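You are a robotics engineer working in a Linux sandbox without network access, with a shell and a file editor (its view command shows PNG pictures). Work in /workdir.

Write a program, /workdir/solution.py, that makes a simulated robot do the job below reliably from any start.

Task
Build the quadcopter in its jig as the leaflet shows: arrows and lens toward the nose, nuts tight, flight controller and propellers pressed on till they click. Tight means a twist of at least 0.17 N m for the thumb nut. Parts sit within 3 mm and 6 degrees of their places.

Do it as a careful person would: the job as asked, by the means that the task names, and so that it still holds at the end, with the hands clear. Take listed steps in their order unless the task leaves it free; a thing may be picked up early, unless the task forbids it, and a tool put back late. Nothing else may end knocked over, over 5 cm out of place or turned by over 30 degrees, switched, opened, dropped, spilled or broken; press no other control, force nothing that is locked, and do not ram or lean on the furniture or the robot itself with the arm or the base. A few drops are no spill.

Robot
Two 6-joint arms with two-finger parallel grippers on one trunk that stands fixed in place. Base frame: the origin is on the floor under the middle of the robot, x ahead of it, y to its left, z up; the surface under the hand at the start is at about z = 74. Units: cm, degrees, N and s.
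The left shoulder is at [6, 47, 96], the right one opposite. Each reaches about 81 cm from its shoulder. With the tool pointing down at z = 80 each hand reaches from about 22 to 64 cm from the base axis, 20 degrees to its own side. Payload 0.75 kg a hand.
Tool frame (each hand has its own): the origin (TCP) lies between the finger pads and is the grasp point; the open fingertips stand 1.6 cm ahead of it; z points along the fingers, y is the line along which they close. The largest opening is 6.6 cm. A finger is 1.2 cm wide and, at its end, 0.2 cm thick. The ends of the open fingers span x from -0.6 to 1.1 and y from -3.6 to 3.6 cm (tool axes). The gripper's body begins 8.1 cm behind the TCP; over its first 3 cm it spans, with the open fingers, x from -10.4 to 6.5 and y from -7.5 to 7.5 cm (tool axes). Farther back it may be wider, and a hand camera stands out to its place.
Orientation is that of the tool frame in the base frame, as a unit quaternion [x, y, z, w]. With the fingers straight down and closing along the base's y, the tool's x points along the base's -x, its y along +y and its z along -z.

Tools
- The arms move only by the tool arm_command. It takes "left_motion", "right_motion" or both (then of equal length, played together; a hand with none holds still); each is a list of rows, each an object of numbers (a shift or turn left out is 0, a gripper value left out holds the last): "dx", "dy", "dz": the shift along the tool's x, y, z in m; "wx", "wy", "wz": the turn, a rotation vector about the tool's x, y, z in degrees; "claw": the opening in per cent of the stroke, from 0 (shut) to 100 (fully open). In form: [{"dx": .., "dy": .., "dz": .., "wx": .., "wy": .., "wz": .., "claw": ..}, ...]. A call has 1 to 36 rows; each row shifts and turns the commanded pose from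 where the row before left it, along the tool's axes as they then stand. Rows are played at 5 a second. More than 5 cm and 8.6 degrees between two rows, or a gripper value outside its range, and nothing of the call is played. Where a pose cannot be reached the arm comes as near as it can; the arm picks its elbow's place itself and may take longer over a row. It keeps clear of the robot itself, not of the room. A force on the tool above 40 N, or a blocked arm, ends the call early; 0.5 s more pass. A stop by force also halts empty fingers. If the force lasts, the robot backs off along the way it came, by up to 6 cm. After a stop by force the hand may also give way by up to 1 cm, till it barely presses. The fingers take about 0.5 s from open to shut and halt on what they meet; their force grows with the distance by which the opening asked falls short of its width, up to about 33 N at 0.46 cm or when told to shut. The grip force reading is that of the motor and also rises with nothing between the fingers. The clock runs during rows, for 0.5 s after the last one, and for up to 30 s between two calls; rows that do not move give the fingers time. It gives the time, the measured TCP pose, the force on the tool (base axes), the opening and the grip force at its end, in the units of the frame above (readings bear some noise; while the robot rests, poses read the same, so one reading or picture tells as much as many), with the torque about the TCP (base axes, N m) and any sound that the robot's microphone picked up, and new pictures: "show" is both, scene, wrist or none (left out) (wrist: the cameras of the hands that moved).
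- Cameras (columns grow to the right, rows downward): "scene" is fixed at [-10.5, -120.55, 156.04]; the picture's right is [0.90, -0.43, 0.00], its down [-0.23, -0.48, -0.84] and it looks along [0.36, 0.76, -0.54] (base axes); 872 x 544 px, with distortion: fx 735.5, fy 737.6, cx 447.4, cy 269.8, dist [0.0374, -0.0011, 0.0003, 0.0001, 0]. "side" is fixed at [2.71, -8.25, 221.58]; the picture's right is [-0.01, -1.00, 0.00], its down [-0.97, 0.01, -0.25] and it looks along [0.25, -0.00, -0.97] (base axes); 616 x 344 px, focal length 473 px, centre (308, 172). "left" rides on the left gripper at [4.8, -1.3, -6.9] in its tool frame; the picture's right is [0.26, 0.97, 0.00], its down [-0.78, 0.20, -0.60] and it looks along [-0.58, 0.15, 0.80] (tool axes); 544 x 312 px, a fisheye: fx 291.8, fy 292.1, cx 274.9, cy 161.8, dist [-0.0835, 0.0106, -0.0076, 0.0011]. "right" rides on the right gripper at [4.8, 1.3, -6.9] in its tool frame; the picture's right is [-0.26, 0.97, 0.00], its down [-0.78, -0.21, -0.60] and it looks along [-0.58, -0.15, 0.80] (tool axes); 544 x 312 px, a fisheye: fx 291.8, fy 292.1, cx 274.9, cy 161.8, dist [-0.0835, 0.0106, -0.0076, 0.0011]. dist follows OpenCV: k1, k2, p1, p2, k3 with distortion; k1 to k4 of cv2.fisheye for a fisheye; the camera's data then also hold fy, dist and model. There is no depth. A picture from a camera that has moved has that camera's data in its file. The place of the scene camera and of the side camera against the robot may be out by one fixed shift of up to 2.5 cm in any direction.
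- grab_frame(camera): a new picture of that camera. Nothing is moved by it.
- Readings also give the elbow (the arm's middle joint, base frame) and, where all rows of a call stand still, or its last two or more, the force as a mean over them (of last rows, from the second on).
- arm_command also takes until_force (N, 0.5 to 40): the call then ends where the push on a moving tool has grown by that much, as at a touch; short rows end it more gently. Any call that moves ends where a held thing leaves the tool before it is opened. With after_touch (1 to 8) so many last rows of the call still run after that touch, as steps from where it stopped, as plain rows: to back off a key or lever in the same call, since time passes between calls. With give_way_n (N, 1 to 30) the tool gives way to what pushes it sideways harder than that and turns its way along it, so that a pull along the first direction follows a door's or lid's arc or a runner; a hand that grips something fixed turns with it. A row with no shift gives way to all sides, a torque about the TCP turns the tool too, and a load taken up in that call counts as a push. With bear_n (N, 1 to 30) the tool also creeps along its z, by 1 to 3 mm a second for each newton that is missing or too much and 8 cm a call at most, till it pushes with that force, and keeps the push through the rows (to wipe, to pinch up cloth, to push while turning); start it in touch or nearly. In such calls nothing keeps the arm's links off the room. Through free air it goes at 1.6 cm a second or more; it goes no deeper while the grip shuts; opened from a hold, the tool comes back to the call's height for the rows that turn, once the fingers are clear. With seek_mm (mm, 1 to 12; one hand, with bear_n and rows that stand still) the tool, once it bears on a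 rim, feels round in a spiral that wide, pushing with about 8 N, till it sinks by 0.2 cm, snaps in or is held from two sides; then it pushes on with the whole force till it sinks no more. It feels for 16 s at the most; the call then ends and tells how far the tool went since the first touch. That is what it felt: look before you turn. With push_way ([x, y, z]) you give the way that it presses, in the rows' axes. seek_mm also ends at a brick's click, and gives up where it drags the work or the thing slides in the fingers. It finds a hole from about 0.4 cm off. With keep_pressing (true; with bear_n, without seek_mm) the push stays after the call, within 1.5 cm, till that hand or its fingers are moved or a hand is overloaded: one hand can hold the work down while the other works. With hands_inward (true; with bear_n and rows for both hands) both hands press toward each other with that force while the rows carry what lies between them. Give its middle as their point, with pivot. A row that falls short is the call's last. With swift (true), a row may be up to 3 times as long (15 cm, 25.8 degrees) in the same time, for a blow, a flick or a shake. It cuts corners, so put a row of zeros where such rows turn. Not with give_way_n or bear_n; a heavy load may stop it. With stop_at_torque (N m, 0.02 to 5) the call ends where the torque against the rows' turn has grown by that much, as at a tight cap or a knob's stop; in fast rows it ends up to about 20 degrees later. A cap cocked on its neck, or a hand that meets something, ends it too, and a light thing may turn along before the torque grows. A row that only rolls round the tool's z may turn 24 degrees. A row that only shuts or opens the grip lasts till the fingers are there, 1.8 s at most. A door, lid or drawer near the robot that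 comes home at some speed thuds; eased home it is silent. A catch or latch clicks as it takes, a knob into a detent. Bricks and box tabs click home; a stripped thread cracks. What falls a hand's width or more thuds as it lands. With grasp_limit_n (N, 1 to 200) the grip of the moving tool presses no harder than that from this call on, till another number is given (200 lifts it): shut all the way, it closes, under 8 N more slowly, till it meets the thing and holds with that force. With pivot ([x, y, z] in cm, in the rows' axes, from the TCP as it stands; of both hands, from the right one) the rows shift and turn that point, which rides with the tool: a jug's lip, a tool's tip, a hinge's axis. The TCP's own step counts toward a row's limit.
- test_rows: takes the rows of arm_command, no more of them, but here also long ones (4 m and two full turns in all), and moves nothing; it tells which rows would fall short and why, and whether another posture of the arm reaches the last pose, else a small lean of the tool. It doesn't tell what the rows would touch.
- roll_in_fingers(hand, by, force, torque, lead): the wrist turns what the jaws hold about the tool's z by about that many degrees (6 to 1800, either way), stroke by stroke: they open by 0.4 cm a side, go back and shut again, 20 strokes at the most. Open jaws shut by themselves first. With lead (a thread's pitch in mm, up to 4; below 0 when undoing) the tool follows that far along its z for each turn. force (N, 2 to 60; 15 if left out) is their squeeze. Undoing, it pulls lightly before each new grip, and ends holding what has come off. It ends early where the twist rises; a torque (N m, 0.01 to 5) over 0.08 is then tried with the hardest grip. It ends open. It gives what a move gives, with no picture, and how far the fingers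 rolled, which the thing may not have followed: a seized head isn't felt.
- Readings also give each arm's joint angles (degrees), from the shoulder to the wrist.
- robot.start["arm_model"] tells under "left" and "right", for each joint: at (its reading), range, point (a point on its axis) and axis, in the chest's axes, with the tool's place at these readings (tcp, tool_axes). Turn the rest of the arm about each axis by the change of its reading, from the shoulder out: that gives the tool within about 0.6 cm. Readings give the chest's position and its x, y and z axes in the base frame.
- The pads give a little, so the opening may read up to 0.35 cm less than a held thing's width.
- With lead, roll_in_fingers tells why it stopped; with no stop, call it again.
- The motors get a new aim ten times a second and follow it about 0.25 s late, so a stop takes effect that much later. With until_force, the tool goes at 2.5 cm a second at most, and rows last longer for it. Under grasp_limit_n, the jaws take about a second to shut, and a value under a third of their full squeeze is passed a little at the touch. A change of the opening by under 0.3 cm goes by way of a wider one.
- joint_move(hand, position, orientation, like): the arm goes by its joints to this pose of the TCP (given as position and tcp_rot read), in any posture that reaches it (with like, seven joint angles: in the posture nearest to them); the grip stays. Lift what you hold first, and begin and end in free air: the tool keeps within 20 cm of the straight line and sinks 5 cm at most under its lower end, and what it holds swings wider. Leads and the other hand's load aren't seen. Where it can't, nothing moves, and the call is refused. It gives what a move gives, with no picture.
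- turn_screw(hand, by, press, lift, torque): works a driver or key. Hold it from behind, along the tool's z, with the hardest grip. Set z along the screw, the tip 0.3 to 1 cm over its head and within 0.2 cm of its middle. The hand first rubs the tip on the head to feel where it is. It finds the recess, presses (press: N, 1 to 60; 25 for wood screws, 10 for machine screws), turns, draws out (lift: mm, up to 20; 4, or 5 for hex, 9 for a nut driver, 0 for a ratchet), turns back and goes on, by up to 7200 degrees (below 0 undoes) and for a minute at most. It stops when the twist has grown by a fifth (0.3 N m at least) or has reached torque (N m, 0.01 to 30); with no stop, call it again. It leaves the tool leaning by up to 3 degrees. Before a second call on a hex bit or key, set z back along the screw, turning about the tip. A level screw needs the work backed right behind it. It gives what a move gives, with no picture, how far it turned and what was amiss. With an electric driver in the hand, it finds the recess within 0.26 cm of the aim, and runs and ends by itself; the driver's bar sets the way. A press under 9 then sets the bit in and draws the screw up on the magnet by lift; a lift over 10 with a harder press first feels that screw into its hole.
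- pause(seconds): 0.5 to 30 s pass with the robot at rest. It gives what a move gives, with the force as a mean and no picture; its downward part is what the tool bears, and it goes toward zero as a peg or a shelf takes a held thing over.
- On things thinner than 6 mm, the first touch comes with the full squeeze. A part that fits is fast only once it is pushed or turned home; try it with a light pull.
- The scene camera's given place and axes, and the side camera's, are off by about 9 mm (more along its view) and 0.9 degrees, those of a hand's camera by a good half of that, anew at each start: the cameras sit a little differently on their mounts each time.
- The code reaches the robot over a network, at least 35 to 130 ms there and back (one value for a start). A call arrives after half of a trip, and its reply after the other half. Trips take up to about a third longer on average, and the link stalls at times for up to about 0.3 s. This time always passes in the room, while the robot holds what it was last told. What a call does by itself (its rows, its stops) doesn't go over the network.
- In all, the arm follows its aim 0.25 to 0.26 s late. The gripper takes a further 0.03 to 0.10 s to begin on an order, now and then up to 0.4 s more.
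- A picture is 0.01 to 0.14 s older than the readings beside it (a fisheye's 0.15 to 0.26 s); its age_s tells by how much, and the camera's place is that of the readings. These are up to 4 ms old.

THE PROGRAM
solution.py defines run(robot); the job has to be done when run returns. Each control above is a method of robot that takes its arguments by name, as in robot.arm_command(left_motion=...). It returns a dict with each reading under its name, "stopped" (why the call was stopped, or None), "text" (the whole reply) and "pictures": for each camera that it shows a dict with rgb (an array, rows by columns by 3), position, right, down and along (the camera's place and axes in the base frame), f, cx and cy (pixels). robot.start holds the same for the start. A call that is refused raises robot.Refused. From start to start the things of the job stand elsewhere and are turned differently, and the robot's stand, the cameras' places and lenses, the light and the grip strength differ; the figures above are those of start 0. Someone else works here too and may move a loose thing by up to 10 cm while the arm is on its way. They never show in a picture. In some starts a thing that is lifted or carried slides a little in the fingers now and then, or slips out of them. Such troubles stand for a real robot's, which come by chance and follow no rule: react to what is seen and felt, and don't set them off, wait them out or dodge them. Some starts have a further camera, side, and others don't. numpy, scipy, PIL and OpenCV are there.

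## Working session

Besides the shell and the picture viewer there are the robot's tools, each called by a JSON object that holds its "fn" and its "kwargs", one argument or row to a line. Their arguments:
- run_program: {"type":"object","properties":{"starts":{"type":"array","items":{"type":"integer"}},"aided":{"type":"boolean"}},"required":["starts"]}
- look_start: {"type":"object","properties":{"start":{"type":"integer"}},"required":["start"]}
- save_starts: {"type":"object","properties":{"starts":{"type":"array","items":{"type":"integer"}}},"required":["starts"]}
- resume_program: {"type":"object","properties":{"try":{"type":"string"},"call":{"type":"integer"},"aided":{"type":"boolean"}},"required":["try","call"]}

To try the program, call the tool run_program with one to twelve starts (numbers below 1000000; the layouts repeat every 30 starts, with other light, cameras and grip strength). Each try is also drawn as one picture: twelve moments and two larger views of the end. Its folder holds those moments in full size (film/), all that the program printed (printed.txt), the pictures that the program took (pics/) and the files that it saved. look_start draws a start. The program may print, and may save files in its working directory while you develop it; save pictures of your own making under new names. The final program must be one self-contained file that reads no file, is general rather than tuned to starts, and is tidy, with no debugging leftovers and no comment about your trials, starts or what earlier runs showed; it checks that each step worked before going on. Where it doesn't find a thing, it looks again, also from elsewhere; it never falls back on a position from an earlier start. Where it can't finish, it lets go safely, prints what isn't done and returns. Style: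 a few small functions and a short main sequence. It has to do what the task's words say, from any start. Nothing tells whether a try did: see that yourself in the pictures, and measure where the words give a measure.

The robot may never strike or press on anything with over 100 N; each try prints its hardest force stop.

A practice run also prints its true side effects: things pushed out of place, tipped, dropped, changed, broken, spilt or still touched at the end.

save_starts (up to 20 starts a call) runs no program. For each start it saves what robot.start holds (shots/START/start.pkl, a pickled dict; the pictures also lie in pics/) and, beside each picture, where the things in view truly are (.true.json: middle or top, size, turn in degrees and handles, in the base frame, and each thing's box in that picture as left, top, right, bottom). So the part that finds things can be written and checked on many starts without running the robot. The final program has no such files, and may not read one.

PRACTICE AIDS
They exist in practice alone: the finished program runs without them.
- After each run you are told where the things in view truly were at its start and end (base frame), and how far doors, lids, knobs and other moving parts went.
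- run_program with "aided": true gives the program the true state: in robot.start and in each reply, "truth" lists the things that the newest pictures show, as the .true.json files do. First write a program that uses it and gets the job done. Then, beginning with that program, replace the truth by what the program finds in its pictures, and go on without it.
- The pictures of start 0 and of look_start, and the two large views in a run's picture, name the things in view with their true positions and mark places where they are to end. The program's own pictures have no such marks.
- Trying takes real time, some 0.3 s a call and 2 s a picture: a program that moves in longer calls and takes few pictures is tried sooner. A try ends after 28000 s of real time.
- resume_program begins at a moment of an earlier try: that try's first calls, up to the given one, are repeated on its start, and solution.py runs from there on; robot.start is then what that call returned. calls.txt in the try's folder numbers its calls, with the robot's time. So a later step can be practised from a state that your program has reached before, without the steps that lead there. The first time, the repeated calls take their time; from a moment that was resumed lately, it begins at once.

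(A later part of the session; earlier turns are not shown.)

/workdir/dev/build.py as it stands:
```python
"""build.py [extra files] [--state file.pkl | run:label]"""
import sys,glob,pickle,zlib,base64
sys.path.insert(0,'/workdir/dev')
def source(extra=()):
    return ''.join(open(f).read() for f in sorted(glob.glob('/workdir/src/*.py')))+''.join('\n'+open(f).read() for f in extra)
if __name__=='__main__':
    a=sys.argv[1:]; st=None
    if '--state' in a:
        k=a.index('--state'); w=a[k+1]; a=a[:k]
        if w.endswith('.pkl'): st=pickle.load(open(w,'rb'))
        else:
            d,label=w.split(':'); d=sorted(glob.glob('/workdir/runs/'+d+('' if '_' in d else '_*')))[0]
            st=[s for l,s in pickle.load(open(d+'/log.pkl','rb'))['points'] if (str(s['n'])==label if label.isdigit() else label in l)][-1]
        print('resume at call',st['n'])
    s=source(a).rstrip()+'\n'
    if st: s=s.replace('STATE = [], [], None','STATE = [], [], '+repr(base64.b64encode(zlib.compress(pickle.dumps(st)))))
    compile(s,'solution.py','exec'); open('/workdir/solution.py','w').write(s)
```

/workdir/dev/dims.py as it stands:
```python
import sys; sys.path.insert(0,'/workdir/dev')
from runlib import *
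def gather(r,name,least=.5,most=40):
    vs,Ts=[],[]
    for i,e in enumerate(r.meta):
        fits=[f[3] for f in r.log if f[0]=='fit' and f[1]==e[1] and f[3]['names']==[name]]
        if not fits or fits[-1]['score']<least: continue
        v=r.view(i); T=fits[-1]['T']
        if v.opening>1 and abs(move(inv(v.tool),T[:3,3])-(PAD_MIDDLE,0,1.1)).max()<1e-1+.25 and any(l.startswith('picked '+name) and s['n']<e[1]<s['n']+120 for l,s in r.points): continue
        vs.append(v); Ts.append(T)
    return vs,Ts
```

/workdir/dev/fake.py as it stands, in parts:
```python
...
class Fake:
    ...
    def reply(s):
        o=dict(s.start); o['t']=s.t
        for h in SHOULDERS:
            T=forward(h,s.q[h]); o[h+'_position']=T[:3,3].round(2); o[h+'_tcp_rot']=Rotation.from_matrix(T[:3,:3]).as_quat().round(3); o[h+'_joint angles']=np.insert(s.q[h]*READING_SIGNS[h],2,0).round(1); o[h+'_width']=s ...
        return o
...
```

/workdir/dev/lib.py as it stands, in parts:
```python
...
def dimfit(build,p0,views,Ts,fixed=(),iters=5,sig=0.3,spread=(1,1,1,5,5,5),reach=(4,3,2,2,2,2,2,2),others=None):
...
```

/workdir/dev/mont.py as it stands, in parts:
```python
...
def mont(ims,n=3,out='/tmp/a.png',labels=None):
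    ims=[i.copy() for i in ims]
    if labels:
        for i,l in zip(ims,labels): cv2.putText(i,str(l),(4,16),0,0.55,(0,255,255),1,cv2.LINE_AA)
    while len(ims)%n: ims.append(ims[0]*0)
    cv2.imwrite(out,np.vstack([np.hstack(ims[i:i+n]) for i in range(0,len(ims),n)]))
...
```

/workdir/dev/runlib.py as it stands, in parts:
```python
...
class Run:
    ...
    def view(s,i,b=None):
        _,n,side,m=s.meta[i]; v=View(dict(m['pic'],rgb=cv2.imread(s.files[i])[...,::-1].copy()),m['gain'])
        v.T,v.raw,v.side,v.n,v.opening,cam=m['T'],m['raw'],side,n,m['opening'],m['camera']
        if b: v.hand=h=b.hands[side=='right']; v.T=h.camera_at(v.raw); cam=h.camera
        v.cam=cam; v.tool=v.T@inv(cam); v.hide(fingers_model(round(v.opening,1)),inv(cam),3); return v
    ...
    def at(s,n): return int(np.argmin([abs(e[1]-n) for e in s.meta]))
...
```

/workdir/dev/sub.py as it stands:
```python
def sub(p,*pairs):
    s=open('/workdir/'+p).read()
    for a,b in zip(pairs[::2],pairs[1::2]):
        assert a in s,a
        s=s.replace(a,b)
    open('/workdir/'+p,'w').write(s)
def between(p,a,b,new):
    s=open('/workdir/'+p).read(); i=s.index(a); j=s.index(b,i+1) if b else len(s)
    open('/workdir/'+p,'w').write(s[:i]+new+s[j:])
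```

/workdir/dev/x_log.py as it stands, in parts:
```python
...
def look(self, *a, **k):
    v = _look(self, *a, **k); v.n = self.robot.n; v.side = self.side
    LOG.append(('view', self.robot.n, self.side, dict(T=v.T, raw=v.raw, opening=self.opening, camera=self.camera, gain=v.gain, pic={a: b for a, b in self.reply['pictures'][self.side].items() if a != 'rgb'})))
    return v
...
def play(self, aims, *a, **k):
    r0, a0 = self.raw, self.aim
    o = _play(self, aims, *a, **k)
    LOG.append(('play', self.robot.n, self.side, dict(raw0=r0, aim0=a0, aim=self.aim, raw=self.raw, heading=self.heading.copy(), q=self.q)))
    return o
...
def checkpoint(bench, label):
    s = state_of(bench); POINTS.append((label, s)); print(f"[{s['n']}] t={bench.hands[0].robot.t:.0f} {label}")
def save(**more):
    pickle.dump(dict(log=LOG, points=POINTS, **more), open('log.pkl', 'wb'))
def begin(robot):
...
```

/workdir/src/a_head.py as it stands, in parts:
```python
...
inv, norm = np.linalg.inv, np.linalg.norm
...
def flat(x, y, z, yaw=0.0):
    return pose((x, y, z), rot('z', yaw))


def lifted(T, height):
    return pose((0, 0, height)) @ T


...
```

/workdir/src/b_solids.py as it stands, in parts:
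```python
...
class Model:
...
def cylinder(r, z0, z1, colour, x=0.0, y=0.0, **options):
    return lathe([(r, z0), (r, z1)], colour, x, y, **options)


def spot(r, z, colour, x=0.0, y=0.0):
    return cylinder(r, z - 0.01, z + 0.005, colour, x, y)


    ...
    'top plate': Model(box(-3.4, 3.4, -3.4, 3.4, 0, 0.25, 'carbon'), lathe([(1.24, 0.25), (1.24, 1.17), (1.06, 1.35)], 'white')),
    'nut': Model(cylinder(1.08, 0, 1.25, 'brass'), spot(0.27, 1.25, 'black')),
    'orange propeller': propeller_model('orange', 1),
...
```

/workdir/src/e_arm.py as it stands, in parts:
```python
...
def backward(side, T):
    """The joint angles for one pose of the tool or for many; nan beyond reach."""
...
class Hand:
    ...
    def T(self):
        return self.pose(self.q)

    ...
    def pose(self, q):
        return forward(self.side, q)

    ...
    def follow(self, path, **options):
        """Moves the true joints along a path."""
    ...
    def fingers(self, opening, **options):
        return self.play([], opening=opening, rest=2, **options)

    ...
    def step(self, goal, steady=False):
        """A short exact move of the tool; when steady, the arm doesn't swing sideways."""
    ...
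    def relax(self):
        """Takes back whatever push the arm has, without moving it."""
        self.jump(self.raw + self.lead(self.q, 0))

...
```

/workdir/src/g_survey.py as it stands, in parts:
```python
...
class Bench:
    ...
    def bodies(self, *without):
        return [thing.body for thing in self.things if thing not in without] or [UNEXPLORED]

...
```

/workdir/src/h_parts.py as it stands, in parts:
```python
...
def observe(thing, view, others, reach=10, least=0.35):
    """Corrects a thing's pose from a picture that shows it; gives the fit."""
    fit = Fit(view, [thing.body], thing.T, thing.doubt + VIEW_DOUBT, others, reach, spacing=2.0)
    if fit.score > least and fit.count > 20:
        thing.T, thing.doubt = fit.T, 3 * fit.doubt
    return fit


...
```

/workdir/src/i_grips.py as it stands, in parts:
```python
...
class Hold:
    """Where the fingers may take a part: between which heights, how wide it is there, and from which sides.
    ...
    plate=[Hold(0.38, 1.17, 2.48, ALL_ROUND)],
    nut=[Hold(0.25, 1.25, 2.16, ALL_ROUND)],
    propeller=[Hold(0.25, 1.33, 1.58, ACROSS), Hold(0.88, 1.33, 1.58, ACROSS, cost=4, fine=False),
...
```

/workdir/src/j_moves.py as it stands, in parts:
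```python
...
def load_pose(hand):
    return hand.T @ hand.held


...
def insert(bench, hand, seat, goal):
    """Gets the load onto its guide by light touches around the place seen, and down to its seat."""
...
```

```bash
cd /workdir && python3 - <<'E'
import sys; sys.path.insert(0,'/workdir/dev')
from dims import *
r=Run('018')
ims=[];lab=[]
for n in (712,717,758,763,769,805):
    i=r.at(n); v=r.view(i); im=np.clip(255*(v.rgb/255)**.8,0,255).astype(np.uint8)[::-1,::-1,::-1][102:282,170:370]
    ims.append(cv2.resize(im,None,fx=2.6,fy=2.6,interpolation=cv2.INTER_CUBIC)); lab.append(str(r.meta[i][1]))
mont(ims,3,labels=lab)
vs,Ts=gather(r,'nut',.4); print([v.n for v in vs]); k=[i for i,v in enumerate(vs) if v.n<770]; vs=[vs[i] for i in k]; Ts=[Ts[i] for i in k]
def build(p): return Model(cylinder(1.08, 1.25-p['h'], 1.25, 'brass'), spot(p['q'], 1.25, 'black'))
dimfit(build,dict(h=1.45,q=.27),vs,Ts,iters=6,sig=.15,spread=(.15,.15,.1,1,1,.01))
E
head -30 runs/018_start0/printed.txt; grep -h -o '{[^{]*thumb nut[^}]*}' -r shots --include=*.true.json | head -3
```

```text
[761, 763, 766, 769]
rms 0.244 h=1.407±0.060, q=0.272±0.010
  mount top plate [ 47.6 -61. ] 0.0 right 0 [-0.   0.   5.5  0.   0.   0. ]
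    see top plate 0.96 346 [ 0.11 -0.12 -0.12  0.97 -0.77 -0.11]
    see top plate 0.94 397 [-0.01 -0.02 -0.04  0.27 -0.23  0.08]
    miss 0.9 [-0.08  0.07 -0.84  0.07  0.27 -0.22]
    miss 0 [-0.05 -0.07 -0.05  0.37  0.06 -0.28]
    see top plate 0.88 443 [ 0.02  0.02 -0.01  0.02 -0.02  0.08]
    opening 2.35 held [-0.02  0.   -0.01  0.33 -0.08 -0.17]
    load [0.72, 0.86] 389 [ 0.05  0.03 -0.03 -0.12 -0.16 -0.1 ]
[717] t=829 picked top plate
    load [0.85, 0.86] 308 [ 0. -0.  0. -0.  0.  0.]
    jig 0.92 203 [ 0.03  0.03  0.03  0.08 -0.07 -0.04] [0.02 0.02 0.02 0.15 0.13 0.16]
    lower 1.25 [-0.2  0.6  0.3] [0.2, 1.3, 2.3]
    load [0.84, 0.86] 305 [ 0. -0.  0. -0.  0.  0.]
    jig 0.93 198 [ 0.02  0.05  0.02  0.1  -0.06 -0.04] [0.02 0.02 0.02 0.15 0.13 0.16]
    lower 1.25 [0.5 0.7 0.3] [0.8, 0.9, 2.4]
    load [0.86, 0.85] 302 [ 0. -0.  0.  0.  0.  0.]
    jig 0.93 202 [ 0.03  0.03  0.03  0.11 -0.05 -0.05] [0.02 0.02 0.02 0.15 0.12 0.16]
   attempt 0 offset [-0.1 -0.6 -0.3]
    lower 0.68 [0.3 1.1 2.7] [0.8, 1.4, 7.6]
   stops at 0.92
   attempt 1 offset [-0.4 -0.4 -0.3]
    lower 0.68 [1.1 0.8 3. ] [2.4, 0.9, 8.1]
   stops at 0.95
   attempt 2 offset [-0.1 -1.1 -0.3]
    lower 0.68 [1.  1.  3.2] [3.4, 2.8, 9.3]
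   stops at 0.97
   attempt 3 offset [ 0.2 -0.2 -0.3]
    lower 0.68 [1.  0.7 3.2] [2.8, 3.3, 8.1]
   stops at 0.97
   attempt 4 offset [-0.7 -0.7 -0.3]
```

View /tmp/a.png

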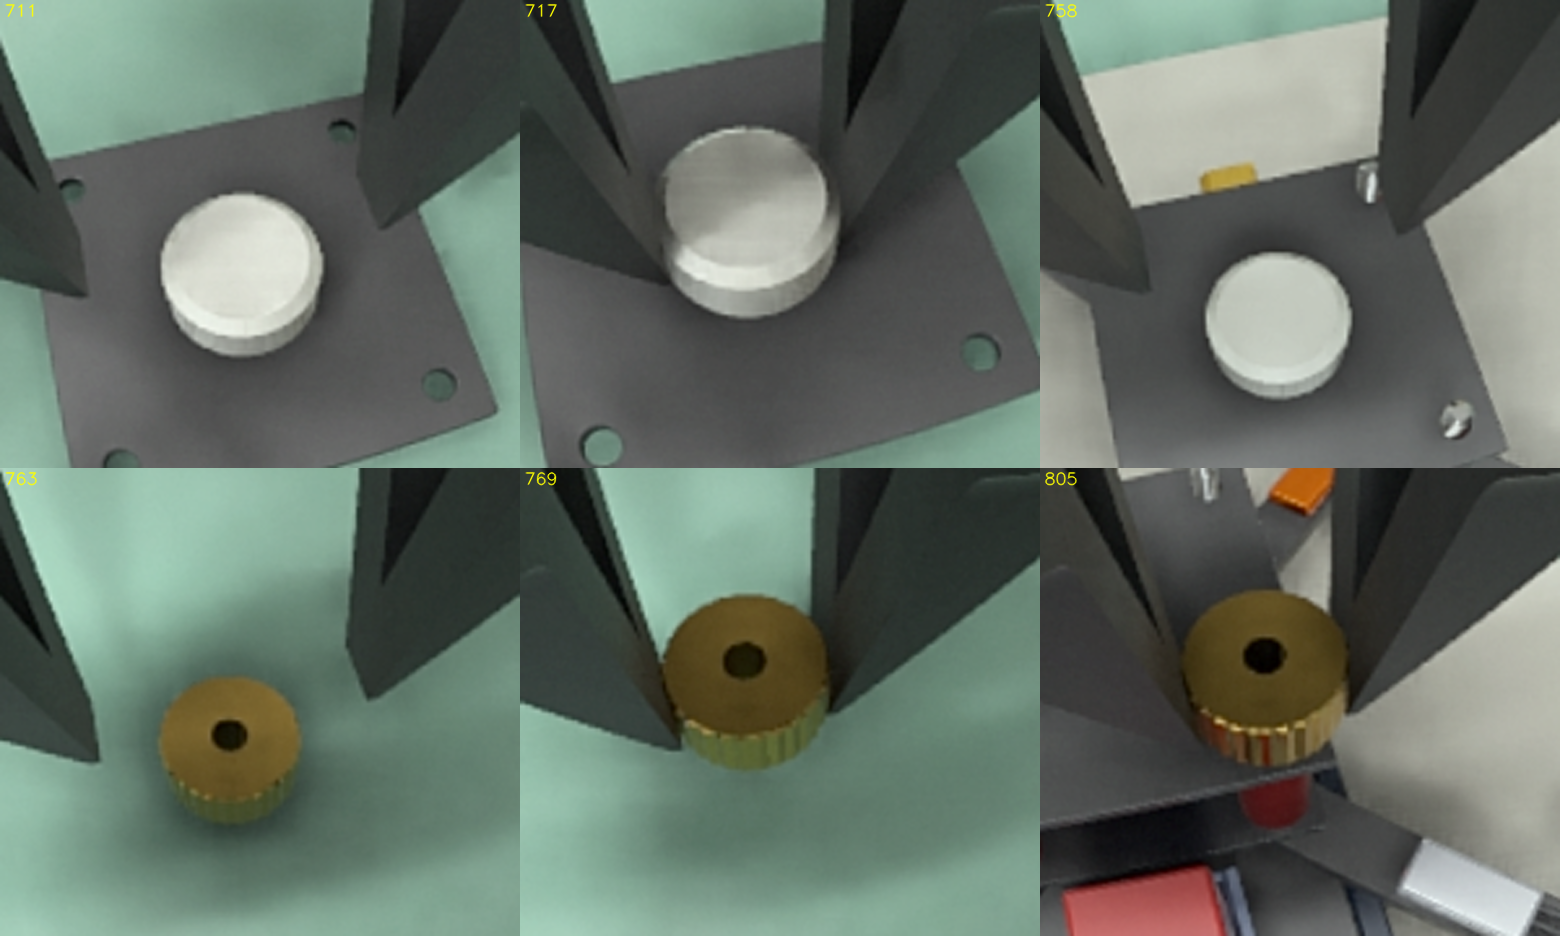

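```bash
cd /workdir && cat > dev/x_e8.py <<'E'
def run(robot):
    robot, bench = begin(robot)
    try:
        hand, k, seen = bench.job
        def say(s):
            r = hand.reply; print(s, 'z %.2f' % (10 * (load_pose(hand) - seen)[2, 3]), 'q6 %.1f lag %.1f' % (hand.raw[5], hand.aim[5] - hand.raw[5]), r['right_contact_force'], r['right_wrist_torque'], r['right_width'], (r['stopped'] or '')[:60])
        hand.play([], rest=2); say('start')
        axis = load_pose(hand); T0 = lifted(hand.T, -0.3); print(hand.q)
        def at(angle, dz): return lifted(axis @ flat(0, 0, 0, -angle) @ inv(axis) @ T0, dz)
        a, dz = 0, 0
        for stroke in range(12):
            if stroke:
                top = 0
                hand.relax(); hand.fingers(3.2); z = hand.T[2, 3] - T0[2, 3]
                hand.follow(backward('right', np.array([at(x, dz + 0.3) for x in np.linspace(a, -120, 20)]))); a = -120
                hand.step(at(a, dz + 0.3)); hand.fingers(0); say('regrip')
            while a < 120:
                hand.follow(backward('right', np.array([at(x, dz) for x in np.linspace(a, a + 60, 9)[1:]])), stop_at_torque=0.25); a += 60
                say(f'  {stroke} {a}')
                if hand.reply['stopped']: break
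            if hand.reply['stopped']: break
            dz = hand.T[2, 3] - T0[2, 3] - 0.3
        hand.look(); checkpoint(bench, 'tight')
        for more in range(8):
            hand.play([hand.aim + (0, 0, 0, 0, 0, 1.5)], rest=2); say('more')
    except Exception:
        traceback.print_exc(file=__import__('sys').stdout)
    finally:
        save()
E
python3 dev/build.py dev/x_log.py dev/x_e8.py --state 018:805
```

```text
resume at call 805
```

{"fn": "resume_program", "kwargs": {
  "try": "018_start0",
  "call": 805
}}

```text
start 0: the program ran to its end; ended at 1148 s after 112 calls; force stops 0; side effects: quad nut3 is still touched; quad lid is still touched; picture: runs/019_start0/film.png
truly, at the start (base frame, cm): orange motor arm middle [38.1, 34.8, 75.8], turned 149.0 degrees; silver motor arm middle [30.1, 16.3, 76.3], turned 80.0 degrees; orange motor arm middle [36.8, 18.7, 76.3], turned 94.0 degrees; silver motor arm middle [48.6, 27.8, 75.8], turned -101.0 degrees; power board middle [28.4, -36.1, 74.8], turned 180.0 degrees; nose camera middle [64.3, -47.7, 75.4], turned -128.0 degrees; red spacer middle [29.1, -14.6, 75.3], turned 91.0 degrees; red spacer middle [46.9, -24.5, 75.3], turned 97.0 degrees; red spacer middle [61.3, -4.8, 75.3], turned -32.0 degrees; red spacer middle [31.6, -46.4, 75.3], turned 108.0 degrees; top plate middle [47.4, -60.9, 74.7], turned 50.0 degrees; orange propeller middle [65.9, 20.4, 74.9], turned 138.0 degrees; white propeller middle [41.0, -26.8, 74.9], turned -26.0 degrees; orange propeller middle [54.6, -46.6, 74.9], turned 142.0 degrees; white propeller middle [41.7, 4.8, 74.9], turned 90.0 degrees; flight controller middle [33.2, -23.6, 74.6], turned 28.0 degrees
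truly, at the end (base frame, cm): orange motor arm middle [51.2, -13.6, 77.3], turned -47.0 degrees; silver motor arm middle [51.4, -2.6, 77.3], turned 45.0 degrees; orange motor arm middle [40.5, -2.7, 77.2], turned 136.0 degrees; silver motor arm middle [40.5, -13.4, 77.2], turned -136.0 degrees; power board middle [46.9, -8.0, 77.5], turned -91.0 degrees; nose camera middle [40.3, -7.9, 77.5], turned -91.0 degrees; red spacer middle [48.6, -10.6, 78.3], turned -161.0 degrees; red spacer middle [43.4, -5.4, 78.2], turned -159.0 degrees; red spacer middle [43.4, -10.6, 78.2], turned 125.0 degrees; top plate middle [46.0, -8.0, 80.2], turned -1.0 degrees; orange propeller middle [65.9, 20.4, 74.9], turned 138.0 degrees; white propeller middle [41.0, -26.8, 74.9], turned -26.0 degrees; orange propeller middle [54.6, -46.6, 74.9], turned 142.0 degrees; white propeller middle [41.7, 4.8, 74.9], turned 90.0 degrees; flight controller middle [46.0, -8.0, 78.5], turned -91.0 degrees; thumb nut middle [66.7, -37.6, 74.8], turned -62.0 degrees
6.3, 5.3, -0.4] [-0.27, 0.02, 0.11] 2.04 
  6 60 z 0.20 q6 105.9 lag 0.5 [5.0, 5.7, -1.1] [-0.03, -0.15, 0.13] 2.04 
  6 120 z -0.19 q6 166.3 lag 0.4 [8.1, 7.6, -2.7] [-0.19, -0.05, 0.12] 2.04 
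regrip z -0.02 q6 -72.9 lag 0.1 [6.6, 7.0, 0.8] [-0.09, -0.01, -0.04] 2.04 
  7 -60 z -0.21 q6 -13.2 lag 0.5 [-8.4, -8.1, 4.0] [-0.08, -0.22, 0.1] 2.04 
  7 0 z -0.38 q6 46.3 lag 0.3 [6.8, 7.2, 0.4] [-0.23, 0.1, 0.1] 2.04 
  7 60 z -0.71 q6 105.9 lag 0.5 [2.7, 2.0, 0.5] [-0.01, -0.12, 0.13] 2.04 
  7 120 z -0.63 q6 166.1 lag 0.6 [2.0, 2.4, 0.1] [-0.04, -0.14, 0.09] 2.04 
regrip z -0.49 q6 -72.8 lag -0.0 [4.4, 4.4, 3.1] [-0.17, 0.14, -0.06] 2.04 
  8 -60 z -0.93 q6 -13.0 lag 0.3 [-7.6, -5.4, 5.5] [-0.17, -0.03, 0.15] 2.04 
  8 0 z -0.89 q6 46.0 lag 0.6 [5.4, 5.1, -0.4] [-0.24, -0.01, 0.13] 2.04 
  8 60 z -1.18 q6 105.9 lag 0.4 [5.0, 4.9, 1.8] [-0.23, 0.06, 0.1] 2.04 
  8 120 z -1.22 q6 166.4 lag 0.4 [4.1, 4.8, -0.2] [-0.11, -0.1, 0.08] 2.04 
regrip z -0.99 q6 -72.7 lag -0.1 [-6.9, -6.9, 1.4] [0.07, -0.23, -0.09] 2.04 
  9 -60 z -1.12 q6 -13.2 lag 0.5 [-8.3, -7.9, 5.8] [-0.1, -0.2, 0.08] 2.04 
  9 0 z -1.17 q6 46.3 lag 0.3 [1.5, 3.4, -0.8] [0.01, -0.11, 0.15] 2.04 
  9 60 z -1.61 q6 105.5 lag 0.9 [2.4, 1.9, -1.6] [0.05, 0.0, 0.25] 2.09 
  9 120 z -1.83 q6 166.0 lag 0.7 [2.3, 1.9, -1.7] [-0.02, -0.16, 0.2] 2.07 
regrip z -1.96 q6 -72.6 lag -0.2 [6.5, 6.1, -0.4] [-0.16, 0.16, -0.05] 2.07 
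  10 -60 z -2.31 q6 -13.4 lag 0.6 [-11.9, -11.3, 6.7] [0.05, -0.12, 0.16] 2.04 
  10 0 z -2.19 q6 46.1 lag 0.5 [4.0, 4.0, 1.2] [-0.27, 0.02, 0.21] 2.04 
  10 60 z -2.22 q6 105.7 lag 0.6 [6.0, 8.4, 0.2] [-0.08, 0.06, 0.25] 2.02 
  STOPPED 908 arm_command stopped in row 6 (right hand): the torque grew by the amount asked; the commanded pose is now the measured one
  10 120 z -0.92 q6 141.5 lag 0.0 [2.0, 1.2, -0.2] [-0.06, 0.15, -0.18] 1.68 stopped in row 6 (right hand): the torque grew by the amount
[909] t=1139 tight
more z -1.01 q6 142.0 lag 1.0 [-5.0, -4.1, 0.6] [0.23, -0.02, 0.25] 1.67 
more z -0.98 q6 143.2 lag 1.3 [-4.4, -3.5, 0.7] [0.21, 0.0, 0.42] 1.65 
more z -0.95 q6 145.1 lag 0.9 [-1.3, -2.0, 0.1] [0.05, 0.25, 0.47] 1.62 
more z -0.83 q6 146.3 lag 1.2 [1.7, 1.9, -0.8] [-0.03, 0.21, 0.59] 1.56 
more z -1.01 q6 147.5 lag 1.6 [6.0, 4.2, 0.4] [-0.14, 0.26, 0.66] 1.55 
more z -0.99 q6 148.8 lag 1.7 [7.7, 5.9, -0.3] [-0.08, 0.33, 0.8] 1.5 
more z -0.97 q6 149.8 lag 2.2 [8.4, 5.5, -0.5] [-0.07, 0.4, 0.93] 1.46 
more z -0.88 q6 150.6 lag 2.9 [7.1, 4.8, -0.3] [-0.16, 0.33, 1.17] 1.45
```

```bash
cd /workdir && cat runs/019_start0/printed.txt
```

```text
start z 6.62 q6 46.4 lag 0.0 [2.1, 2.2, 9.2] [-0.18, 0.2, -0.08] 2.04 
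[43.657 42.675 70.328  0.14  66.456 43.581]
  0 60 z 6.20 q6 105.8 lag 0.5 [4.8, 4.4, -0.8] [0.0, -0.16, 0.1] 2.04 
  0 120 z 5.97 q6 166.2 lag 0.6 [5.8, 4.6, -0.2] [-0.1, 0.24, 0.08] 2.04 
regrip z 6.67 q6 -72.8 lag 0.2 [4.6, 4.2, -0.2] [0.03, 0.09, 0.02] 2.04 
  1 -60 z 6.39 q6 -13.2 lag 0.4 [-5.3, -5.1, 6.4] [-0.13, 0.08, 0.06] 2.04 
  1 0 z 6.15 q6 46.3 lag 0.3 [0.7, 1.3, 0.0] [-0.11, -0.15, 0.1] 2.04 
  1 60 z 6.11 q6 106.2 lag 0.2 [3.7, 5.2, 0.1] [-0.12, -0.06, 0.09] 2.04 
  1 120 z 6.03 q6 166.1 lag 0.6 [7.5, 6.4, -0.1] [-0.15, 0.08, 0.11] 2.04 
regrip z 5.33 q6 -72.6 lag -0.0 [2.0, 0.6, -0.2] [0.02, 0.02, -0.05] 2.04 
  2 -60 z 5.08 q6 -13.3 lag 0.5 [-4.5, -5.1, 5.6] [-0.17, 0.01, 0.13] 2.04 
  2 0 z 5.02 q6 45.8 lag 0.8 [6.1, 5.6, 0.5] [-0.34, 0.07, 0.14] 2.04 
  2 60 z 4.82 q6 105.8 lag 0.5 [5.6, 6.3, -1.1] [-0.16, 0.01, 0.16] 2.04 
  2 120 z 4.88 q6 166.4 lag 0.4 [8.5, 6.3, -2.4] [-0.08, 0.05, 0.1] 2.04 
regrip z 5.22 q6 -72.8 lag 0.4 [4.2, 4.4, 0.5] [0.03, 0.06, 0.05] 2.04 
  3 -60 z 5.10 q6 -13.3 lag 0.6 [-5.6, -4.7, 4.6] [-0.23, 0.03, 0.11] 2.04 
  3 0 z 4.74 q6 46.5 lag 0.2 [4.1, 3.6, 0.1] [-0.14, -0.02, 0.06] 2.04 
  3 60 z 4.72 q6 106.0 lag 0.4 [5.4, 5.1, 1.3] [-0.16, 0.0, 0.09] 2.04 
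  3 120 z 4.38 q6 166.0 lag 0.8 [6.4, 5.7, 0.2] [-0.19, 0.01, 0.11] 2.04 
regrip z 4.75 q6 -72.6 lag -0.2 [7.5, 7.4, 0.9] [-0.06, 0.1, 0.0] 2.04 
  4 -60 z 4.57 q6 -13.2 lag 0.4 [-3.7, -2.7, 6.1] [-0.2, 0.09, 0.06] 2.04 
  4 0 z 4.42 q6 46.1 lag 0.5 [-0.2, 0.4, 0.6] [-0.15, -0.12, 0.11] 2.04 
  4 60 z 4.23 q6 106.0 lag 0.4 [4.7, 5.1, 0.8] [-0.18, 0.04, 0.12] 2.04 
  4 120 z 4.01 q6 166.3 lag 0.4 [5.2, 4.4, 0.5] [-0.14, -0.09, 0.08] 2.04 
regrip z 2.12 q6 -72.7 lag 0.3 [-0.8, 0.1, 3.8] [-0.04, 0.17, 0.12] 2.04 
  5 -60 z 1.97 q6 -13.0 lag 0.2 [-1.0, -0.3, 5.0] [-0.13, 0.22, 0.1] 2.04 
  5 0 z 1.72 q6 46.3 lag 0.3 [1.1, 2.2, -2.8] [-0.06, -0.16, 0.1] 2.04 
  5 60 z 1.69 q6 105.7 lag 0.7 [6.1, 7.2, 0.6] [-0.19, 0.1, 0.1] 2.04 
  5 120 z 1.39 q6 166.1 lag 0.6 [7.0, 6.1, 0.2] [-0.16, -0.03, 0.11] 2.04 
regrip z 0.83 q6 -72.7 lag 0.1 [-5.0, -4.9, 2.2] [0.0, -0.03, 0.0] 2.04 
  6 -60 z 0.67 q6 -13.2 lag 0.4 [-3.4, -3.3, 5.8] [-0.17, 0.2, 0.09] 2.04 
  6 0 z 0.41 q6 45.9 lag 0.8 [6.3, 5.3, -0.4] [-0.27, 0.02, 0.11] 2.04 
  6 60 z 0.20 q6 105.9 lag 0.5 [5.0, 5.7, -1.1] [-0.03, -0.15, 0.13] 2.04 
  6 120 z -0.19 q6 166.3 lag 0.4 [8.1, 7.6, -2.7] [-0.19, -0.05, 0.12] 2.04 
regrip z -0.02 q6 -72.9 lag 0.1 [6.6, 7.0, 0.8] [-0.09, -0.01, -0.04] 2.04 
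  7 -60 z -0.21 q6 -13.2 lag 0.5 [-8.4, -8.1, 4.0] [-0.08, -0.22, 0.1] 2.04 
  7 0 z -0.38 q6 46.3 lag 0.3 [6.8, 7.2, 0.4] [-0.23, 0.1, 0.1] 2.04 
  7 60 z -0.71 q6 105.9 lag 0.5 [2.7, 2.0, 0.5] [-0.01, -0.12, 0.13] 2.04 
  7 120 z -0.63 q6 166.1 lag 0.6 [2.0, 2.4, 0.1] [-0.04, -0.14, 0.09] 2.04 
regrip z -0.49 q6 -72.8 lag -0.0 [4.4, 4.4, 3.1] [-0.17, 0.14, -0.06] 2.04 
  8 -60 z -0.93 q6 -13.0 lag 0.3 [-7.6, -5.4, 5.5] [-0.17, -0.03, 0.15] 2.04 
  8 0 z -0.89 q6 46.0 lag 0.6 [5.4, 5.1, -0.4] [-0.24, -0.01, 0.13] 2.04 
  8 60 z -1.18 q6 105.9 lag 0.4 [5.0, 4.9, 1.8] [-0.23, 0.06, 0.1] 2.04 
  8 120 z -1.22 q6 166.4 lag 0.4 [4.1, 4.8, -0.2] [-0.11, -0.1, 0.08] 2.04 
regrip z -0.99 q6 -72.7 lag -0.1 [-6.9, -6.9, 1.4] [0.07, -0.23, -0.09] 2.04 
  9 -60 z -1.12 q6 -13.2 lag 0.5 [-8.3, -7.9, 5.8] [-0.1, -0.2, 0.08] 2.04 
  9 0 z -1.17 q6 46.3 lag 0.3 [1.5, 3.4, -0.8] [0.01, -0.11, 0.15] 2.04 
  9 60 z -1.61 q6 105.5 lag 0.9 [2.4, 1.9, -1.6] [0.05, 0.0, 0.25] 2.09 
  9 120 z -1.83 q6 166.0 lag 0.7 [2.3, 1.9, -1.7] [-0.02, -0.16, 0.2] 2.07 
regrip z -1.96 q6 -72.6 lag -0.2 [6.5, 6.1, -0.4] [-0.16, 0.16, -0.05] 2.07 
  10 -60 z -2.31 q6 -13.4 lag 0.6 [-11.9, -11.3, 6.7] [0.05, -0.12, 0.16] 2.04 
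  10 0 z -2.19 q6 46.1 lag 0.5 [4.0, 4.0, 1.2] [-0.27, 0.02, 0.21] 2.04 
  10 60 z -2.22 q6 105.7 lag 0.6 [6.0, 8.4, 0.2] [-0.08, 0.06, 0.25] 2.02 
  STOPPED 908 arm_command stopped in row 6 (right hand): the torque grew by the amount asked; the commanded pose is now the measured one
  10 120 z -0.92 q6 141.5 lag 0.0 [2.0, 1.2, -0.2] [-0.06, 0.15, -0.18] 1.68 stopped in row 6 (right hand): the torque grew by the amount
[909] t=1139 tight
more z -1.01 q6 142.0 lag 1.0 [-5.0, -4.1, 0.6] [0.23, -0.02, 0.25] 1.67 
more z -0.98 q6 143.2 lag 1.3 [-4.4, -3.5, 0.7] [0.21, 0.0, 0.42] 1.65 
more z -0.95 q6 145.1 lag 0.9 [-1.3, -2.0, 0.1] [0.05, 0.25, 0.47] 1.62 
more z -0.83 q6 146.3 lag 1.2 [1.7, 1.9, -0.8] [-0.03, 0.21, 0.59] 1.56 
more z -1.01 q6 147.5 lag 1.6 [6.0, 4.2, 0.4] [-0.14, 0.26, 0.66] 1.55 
more z -0.99 q6 148.8 lag 1.7 [7.7, 5.9, -0.3] [-0.08, 0.33, 0.8] 1.5 
more z -0.97 q6 149.8 lag 2.2 [8.4, 5.5, -0.5] [-0.07, 0.4, 0.93] 1.46 
more z -0.88 q6 150.6 lag 2.9 [7.1, 4.8, -0.3] [-0.16, 0.33, 1.17] 1.45 
```

```bash
cd /workdir && python3 - <<'E'
import cv2,glob,numpy as np,sys
sys.path.insert(0,'/workdir/dev'); from mont import mont
f=sorted(glob.glob('runs/019_start0/pics/*right.png')); print(f[-3:])
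a=cv2.imread(f[-1])[::-1,::-1][60:312,120:420]; a=cv2.resize((255*(a/255)**.7).astype(np.uint8),None,fx=2.2,fy=2.2,interpolation=cv2.INTER_CUBIC)
b=cv2.imread('runs/019_start0/film.png')[600:]
h=a.shape[0]; b=cv2.resize(b[:,640:],None,fx=h/b.shape[0],fy=h/b.shape[0])
cv2.imwrite('/tmp/a.png',np.hstack([a,b]))
E
```

```text
['runs/019_start0/pics/864_right.png', 'runs/019_start0/pics/972_right.png']
```

View /tmp/a.png

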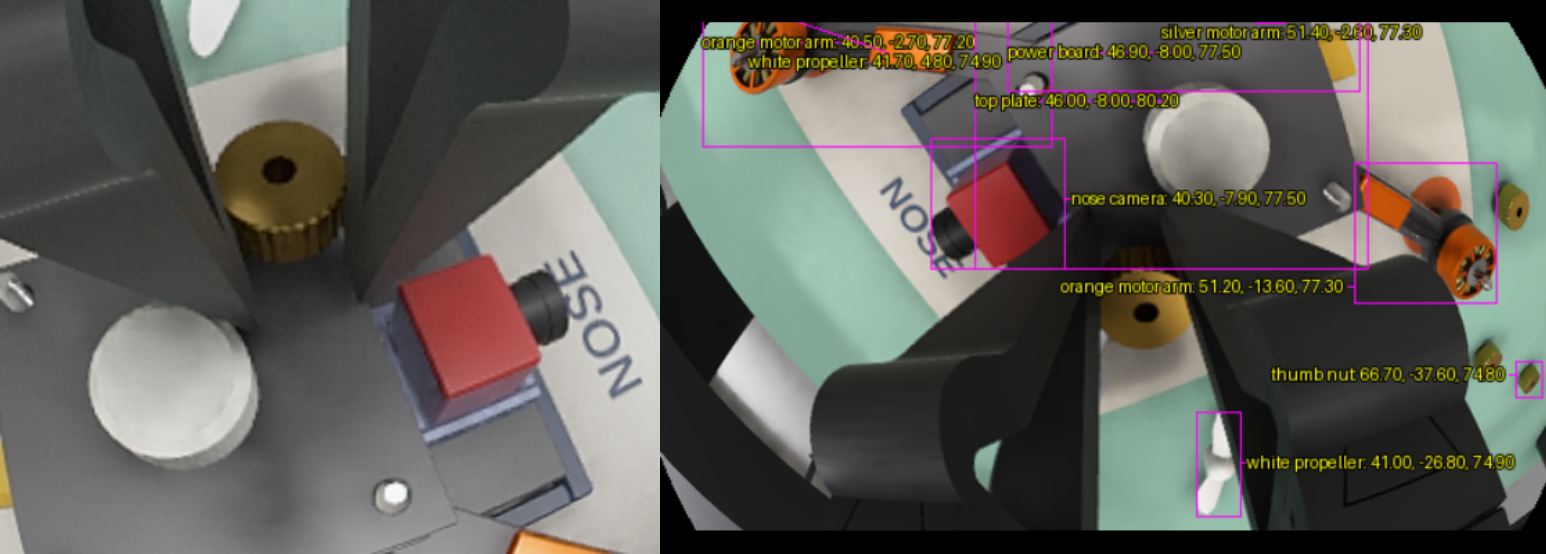

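```bash
cd /workdir && python3 - <<'E'
import sys; sys.path.insert(0,'/workdir/dev')
from sub import *
sub('src/b_solids.py',"cylinder(1.08, 0, 1.25, 'brass'), spot(0.27, 1.25, 'black')","cylinder(1.08, 0, 1.5, 'brass'), spot(0.27, 1.5, 'black')")
sub('src/i_grips.py',"Hold(0.25, 1.25, 2.16","Hold(0.35, 1.5, 2.16")
E
cat > dev/x_e8.py <<'E'
def run(robot):
    robot, bench = begin(robot)
    try:
        hand, k, seen = bench.job; nut = hand.load; hand.held = hand.held @ pose((0, 0, -0.25))
        def say(s):
            r = hand.reply; print(s, 'at', (10 * (load_pose(hand) - seen)[:3, 3]).round(1), 'q6 %.1f lag %.1f' % (hand.raw[5], hand.aim[5] - hand.raw[5]), r['right_contact_force'], r['right_wrist_torque'], r['right_width'], (r['stopped'] or '')[:60])
        hand.play([], rest=2); say('start')
        axis = load_pose(hand); T0 = hand.T
        def at(angle, dz): return lifted(axis @ flat(0, 0, 0, -angle) @ inv(axis) @ T0, dz)
        a, dz, total = 0, -0.2, 0
        for stroke in range(12):
            if stroke:
                hand.relax(); hand.fingers(3.2); dz = -total / 360 * 0.08
                hand.follow(backward('right', np.array([at(x, dz) for x in np.linspace(a, -120, 20)]))); a = -120
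                hand.step(at(a, dz + 0.6)); hand.step(at(a, dz))
                nut.T = lifted(axis, dz); nut.doubt = np.diag(np.square([.1, .1, .2, .1, .1, .01])); f = observe(nut, hand.look(), bench.bodies(nut), 8)
                print('total', total, 'nut', (10 * (nut.T - seen)[:3, 3]).round(1), round(f.score, 2)); hand.fingers(0); say('regrip'); checkpoint(bench, f'stroke {stroke}')
            n = 120 if stroke < 6 else 30; stop = False
            while a < 120 and not stop:
                hand.follow(backward('right', np.array([at(x, dz) for x in np.linspace(a, a + n, n // 8 + 2)[1:]]))); a += n; total += n
                stop = hand.reply['right_wrist_torque'][2] > 0.3 or hand.opening < 1.95 or norm((load_pose(hand) - axis)[:2, 3]) > .4
                say(f'  {stroke} {a}')
            if stop: break
        hand.look(); checkpoint(bench, 'tight')
    except Exception:
        traceback.print_exc(file=__import__('sys').stdout)
    finally:
        save()
E
python3 dev/build.py dev/x_log.py dev/x_e8.py --state 018:805
```

```text
resume at call 805
```

{"fn": "resume_program", "kwargs": {
  "try": "018_start0",
  "call": 805
}}

```text
start 0: the program ran to its end; ended at 1128 s after 114 calls; force stops 0; side effects: quad nut3 is still touched; picture: runs/020_start0/film.png
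truly, at the start (base frame, cm): orange motor arm middle [38.1, 34.8, 75.8], turned 149.0 degrees; silver motor arm middle [30.1, 16.3, 76.3], turned 80.0 degrees; orange motor arm middle [36.8, 18.7, 76.3], turned 94.0 degrees; silver motor arm middle [48.6, 27.8, 75.8], turned -101.0 degrees; power board middle [28.4, -36.1, 74.8], turned 180.0 degrees; nose camera middle [64.3, -47.7, 75.4], turned -128.0 degrees; red spacer middle [29.1, -14.6, 75.3], turned 91.0 degrees; red spacer middle [46.9, -24.5, 75.3], turned 97.0 degrees; red spacer middle [61.3, -4.8, 75.3], turned -32.0 degrees; red spacer middle [31.6, -46.4, 75.3], turned 108.0 degrees; top plate middle [47.4, -60.9, 74.7], turned 50.0 degrees; orange propeller middle [65.9, 20.4, 74.9], turned 138.0 degrees; white propeller middle [41.0, -26.8, 74.9], turned -26.0 degrees; orange propeller middle [54.6, -46.6, 74.9], turned 142.0 degrees; white propeller middle [41.7, 4.8, 74.9], turned 90.0 degrees; flight controller middle [33.2, -23.6, 74.6], turned 28.0 degrees
truly, at the end (base frame, cm): orange motor arm middle [51.3, -13.5, 77.1], turned -46.0 degrees; silver motor arm middle [51.4, -2.6, 77.1], turned 45.0 degrees; orange motor arm middle [40.6, -2.7, 77.1], turned 136.0 degrees; silver motor arm middle [40.5, -13.3, 77.1], turned -136.0 degrees; power board middle [46.9, -8.0, 77.4], turned -91.0 degrees; nose camera middle [40.3, -7.9, 77.5], turned -91.0 degrees; red spacer middle [48.6, -10.6, 78.1], turned -161.0 degrees; red spacer middle [43.5, -5.4, 78.1], turned -160.0 degrees; red spacer middle [43.4, -10.6, 78.1], turned 125.0 degrees; top plate middle [46.0, -8.0, 80.1], turned -1.0 degrees; orange propeller middle [65.9, 20.4, 74.9], turned 138.0 degrees; white propeller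 middle [41.0, -26.8, 74.9], turned -26.0 degrees; orange propeller middle [54.6, -46.6, 74.9], turned 142.0 degrees; white propeller middle [41.7, 4.8, 74.9], turned 90.0 degrees; flight controller middle [46.0, -8.0, 78.4], turned -91.0 degrees; thumb nut middle [66.7, -37.6, 74.8], turned -62.0 degrees
g 0.6 [7.7, 6.8, -1.7] [-0.26, 0.21, 0.12] 2.04 
  6 90 at [0.2 0.7 0.8] q6 136.1 lag 0.4 [8.1, 5.9, -2.8] [0.05, 0.14, 0.06] 2.04 
  6 120 at [0.3 0.7 0.9] q6 166.3 lag 0.4 [6.9, 5.8, -1.0] [-0.15, 0.07, 0.11] 2.04 
total 1560 nut [-0.4  2.   1.2] 0.8
regrip at [ 0.4 -0.1  0.9] q6 -72.7 lag -0.2 [-3.9, -3.0, 3.8] [0.03, -0.05, -0.06] 2.04 
[881] t=1067 stroke 7
  7 -90 at [0.2 0.  0.9] q6 -42.7 lag 0.2 [-6.1, -5.4, 1.6] [-0.05, -0.02, 0.08] 2.04 
  7 -60 at [0.1 0.  0.7] q6 -13.3 lag 0.5 [-4.5, -3.4, 2.8] [-0.17, -0.08, 0.1] 2.04 
  7 -30 at [-0.2  0.4  0.9] q6 16.4 lag 0.5 [1.5, 2.7, -3.9] [-0.22, 0.07, 0.07] 2.04 
  7 0 at [-0.4  0.8  0.7] q6 46.4 lag 0.3 [6.0, 6.4, -3.7] [-0.16, -0.07, 0.08] 2.04 
  7 30 at [-0.3  1.1  0.7] q6 75.7 lag 0.7 [6.0, 5.9, -0.5] [-0.3, 0.04, 0.1] 2.04 
  7 60 at [-0.2  1.4  0.4] q6 106.0 lag 0.4 [7.7, 8.3, -3.1] [-0.21, 0.04, 0.15] 2.04 
  7 90 at [0.4 1.4 0.4] q6 136.2 lag 0.3 [8.2, 6.6, -3.3] [-0.04, 0.09, 0.05] 2.04 
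  7 120 at [0.7 1.  0.4] q6 166.2 lag 0.6 [5.5, 5.8, -2.4] [-0.07, -0.14, 0.08] 2.04 
total 1800 nut [-0.6  1.7  0.3] 0.78
regrip at [ 0.4  0.  -2. ] q6 -72.6 lag 0.0 [2.9, 2.3, 5.0] [-0.11, 0.27, 0.08] 2.04 
[897] t=1093 stroke 8
  8 -90 at [-0.3 -0.3 -1.6] q6 -42.9 lag 0.4 [-5.7, -5.3, -0.2] [-0.03, -0.1, 0.1] 2.04 
  8 -60 at [-0.5 -0.5 -1.5] q6 -13.0 lag 0.2 [-3.1, -3.7, -1.1] [-0.1, 0.05, 0.06] 2.04 
  8 -30 at [-0.3  0.2 -0.6] q6 16.4 lag 0.6 [3.8, 5.0, -5.2] [-0.12, 0.1, 0.09] 2.04 
  8 0 at [-0.6  0.5 -2. ] q6 46.1 lag 0.5 [7.7, 9.3, -3.4] [-0.3, 0.02, 0.12] 2.04 
  8 30 at [-0.6  0.6 -1.8] q6 75.6 lag 0.8 [8.8, 8.1, -3.2] [-0.25, 0.04, 0.08] 2.04 
  8 60 at [-0.3  0.6 -1.9] q6 105.7 lag 0.6 [7.5, 8.1, -3.3] [-0.18, 0.05, 0.05] 2.04 
  8 90 at [-0.1  0.7 -2.1] q6 136.5 lag -0.0 [8.6, 7.2, -4.0] [-0.08, 0.24, 0.04] 2.04 
  8 120 at [ 0.5  0.5 -2.1] q6 166.3 lag 0.4 [7.1, 7.1, -3.3] [0.01, 0.04, 0.06] 2.04 
total 2040 nut [-0.6  1.1  0. ] 0.75
regrip at [ 0.3 -0.1 -1.3] q6 -72.8 lag -0.0 [-2.8, -2.0, 4.5] [-0.03, -0.15, 0.01] 2.04 
[913] t=1120 stroke 9
  9 -90 at [ 0.1 -0.2 -1.2] q6 -43.1 lag 0.6 [-10.2, -9.1, 2.3] [0.03, -0.23, 0.11] 2.04 
  9 -60 at [-0.1 -0.3 -1.4] q6 -13.4 lag 0.6 [-8.1, -7.0, 0.9] [-0.06, -0.26, 0.12] 2.04 
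  9 -30 at [-0.3  0.3 -1.2] q6 16.6 lag 0.3 [0.1, 1.8, -5.4] [-0.11, -0.04, 0.11] 2.04 
  9 0 at [-0.1  0.7 -1.3] q6 46.1 lag 0.5 [8.5, 8.3, -4.5] [-0.27, -0.05, 0.22] 2.04 
  9 30 at [-0.4  0.6 -1.3] q6 75.6 lag 0.8 [7.4, 7.0, -2.5] [-0.17, 0.1, 0.32] 2.04 
[919] t=1128 tight
```

```bash
cd /workdir && head -n -14 runs/020_start0/printed.txt | cut -c1-130
```

```text
start at [0.9 0.6 4.1] q6 46.4 lag 0.0 [1.5, 2.5, 8.6] [-0.17, 0.16, -0.05] 2.04 
  0 120 at [-0.3  0.1  3.6] q6 166.2 lag 0.5 [3.4, 3.4, -1.4] [-0.13, 0.11, 0.09] 2.04 
total 120 nut [-0.9  1.7  3.5] 0.77
regrip at [ 0.6 -0.3  2.6] q6 -72.4 lag 0.0 [-2.9, -3.3, 3.0] [0.09, 0.06, 0.05] 2.04 
[815] t=931 stroke 1
  1 0 at [-0.8  0.8  2.4] q6 46.2 lag 0.4 [7.4, 7.6, -4.1] [-0.31, 0.03, 0.09] 2.04 
  1 120 at [1.  1.7 2.3] q6 166.1 lag 0.6 [9.3, 8.4, -3.6] [-0.1, -0.07, 0.07] 2.04 
total 360 nut [-0.3  1.8  3.9] 0.77
regrip at [0.7 0.1 1.9] q6 -72.5 lag 0.1 [3.1, 3.8, 5.9] [-0.12, 0.2, 0.08] 2.04 
[825] t=953 stroke 2
  2 0 at [-0.5  0.7  1.7] q6 46.2 lag 0.4 [6.0, 5.8, -1.2] [-0.3, 0.06, 0.08] 2.04 
  2 120 at [0.1 0.9 1.4] q6 166.5 lag 0.3 [8.1, 7.8, -4.1] [-0.12, 0.1, 0.1] 2.04 
total 600 nut [-0.8  1.6  3.3] 0.75
regrip at [0.3 0.4 1.7] q6 -72.4 lag -0.2 [2.5, 1.1, 6.2] [-0.01, 0.1, -0.07] 2.04 
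[835] t=975 stroke 3
  3 0 at [-0.5  0.7  1.3] q6 46.3 lag 0.3 [5.8, 5.8, -3.6] [-0.26, 0.01, 0.11] 2.04 
  3 120 at [0.3 0.9 1.4] q6 166.3 lag 0.4 [6.4, 5.7, -2.3] [-0.13, 0.02, 0.08] 2.04 
total 840 nut [-0.5  1.8  2.8] 0.75
regrip at [ 0.2 -0.5  0. ] q6 -72.6 lag -0.2 [0.5, -0.4, 3.7] [-0.05, 0.19, 0.04] 2.04 
[845] t=997 stroke 4
  4 0 at [-0.7  0.2  0. ] q6 46.0 lag 0.6 [4.5, 5.0, -4.8] [-0.04, -0.12, 0.03] 2.04 
  4 120 at [ 0.4  0.9 -0.4] q6 166.3 lag 0.4 [7.4, 6.4, -4.6] [-0.09, -0.01, 0.05] 2.04 
total 1080 nut [-0.7  1.3  2.2] 0.77
regrip at [0.1 0.8 1.9] q6 -72.7 lag -0.1 [-2.1, -0.9, 4.2] [-0.1, -0.05, -0.05] 2.04 
[855] t=1020 stroke 5
  5 0 at [0.3 0.3 1.5] q6 46.2 lag 0.4 [6.7, 7.0, -2.7] [-0.1, -0.04, 0.02] 2.04 
  5 120 at [0.  0.2 1.6] q6 166.1 lag 0.6 [5.7, 4.6, -2.5] [-0.11, -0.02, 0.1] 2.04 
total 1320 nut [-0.6  1.3  1.8] 0.77
regrip at [0.3 0.5 1.4] q6 -72.5 lag 0.1 [-3.2, -3.1, 3.3] [0.09, -0.15, -0.02] 2.04 
[865] t=1042 stroke 6
  6 -90 at [0.4 0.5 1.3] q6 -43.3 lag 0.8 [-3.3, -1.9, 3.1] [-0.27, 0.1, 0.08] 2.04 
  6 -60 at [0.6 0.6 1.2] q6 -13.3 lag 0.6 [-7.9, -7.4, 2.6] [-0.02, -0.17, 0.13] 2.04 
  6 -30 at [0.4 0.5 1.4] q6 16.7 lag 0.3 [0.5, 1.0, -5.0] [-0.1, -0.1, 0.13] 2.04 
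  6 0 at [0.4 0.8 1.4] q6 46.4 lag 0.2 [2.7, 3.0, -3.0] [-0.04, -0.13, 0.08] 2.04 
  6 30 at [0.3 0.8 1. ] q6 76.0 lag 0.4 [6.7, 7.5, -1.8] [-0.29, 0.12, 0.08] 2.04 
  6 60 at [0.2 0.7 1. ] q6 105.8 lag 0.6 [7.7, 6.8, -1.7] [-0.26, 0.21, 0.12] 2.04 
  6 90 at [0.2 0.7 0.8] q6 136.1 lag 0.4 [8.1, 5.9, -2.8] [0.05, 0.14, 0.06] 2.04 
  6 120 at [0.3 0.7 0.9] q6 166.3 lag 0.4 [6.9, 5.8, -1.0] [-0.15, 0.07, 0.11] 2.04 
total 1560 nut [-0.4  2.   1.2] 0.8
regrip at [ 0.4 -0.1  0.9] q6 -72.7 lag -0.2 [-3.9, -3.0, 3.8] [0.03, -0.05, -0.06] 2.04 
[881] t=1067 stroke 7
  7 -90 at [0.2 0.  0.9] q6 -42.7 lag 0.2 [-6.1, -5.4, 1.6] [-0.05, -0.02, 0.08] 2.04 
  7 -60 at [0.1 0.  0.7] q6 -13.3 lag 0.5 [-4.5, -3.4, 2.8] [-0.17, -0.08, 0.1] 2.04 
  7 -30 at [-0.2  0.4  0.9] q6 16.4 lag 0.5 [1.5, 2.7, -3.9] [-0.22, 0.07, 0.07] 2.04 
  7 0 at [-0.4  0.8  0.7] q6 46.4 lag 0.3 [6.0, 6.4, -3.7] [-0.16, -0.07, 0.08] 2.04 
  7 30 at [-0.3  1.1  0.7] q6 75.7 lag 0.7 [6.0, 5.9, -0.5] [-0.3, 0.04, 0.1] 2.04 
  7 60 at [-0.2  1.4  0.4] q6 106.0 lag 0.4 [7.7, 8.3, -3.1] [-0.21, 0.04, 0.15] 2.04 
  7 90 at [0.4 1.4 0.4] q6 136.2 lag 0.3 [8.2, 6.6, -3.3] [-0.04, 0.09, 0.05] 2.04 
  7 120 at [0.7 1.  0.4] q6 166.2 lag 0.6 [5.5, 5.8, -2.4] [-0.07, -0.14, 0.08] 2.04 
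total 1800 nut [-0.6  1.7  0.3] 0.78
regrip at [ 0.4  0.  -2. ] q6 -72.6 lag 0.0 [2.9, 2.3, 5.0] [-0.11, 0.27, 0.08] 2.04 
[897] t=1093 stroke 8
  8 -90 at [-0.3 -0.3 -1.6] q6 -42.9 lag 0.4 [-5.7, -5.3, -0.2] [-0.03, -0.1, 0.1] 2.04 
  8 -60 at [-0.5 -0.5 -1.5] q6 -13.0 lag 0.2 [-3.1, -3.7, -1.1] [-0.1, 0.05, 0.06] 2.04 
  8 -30 at [-0.3  0.2 -0.6] q6 16.4 lag 0.6 [3.8, 5.0, -5.2] [-0.12, 0.1, 0.09] 2.04 
```

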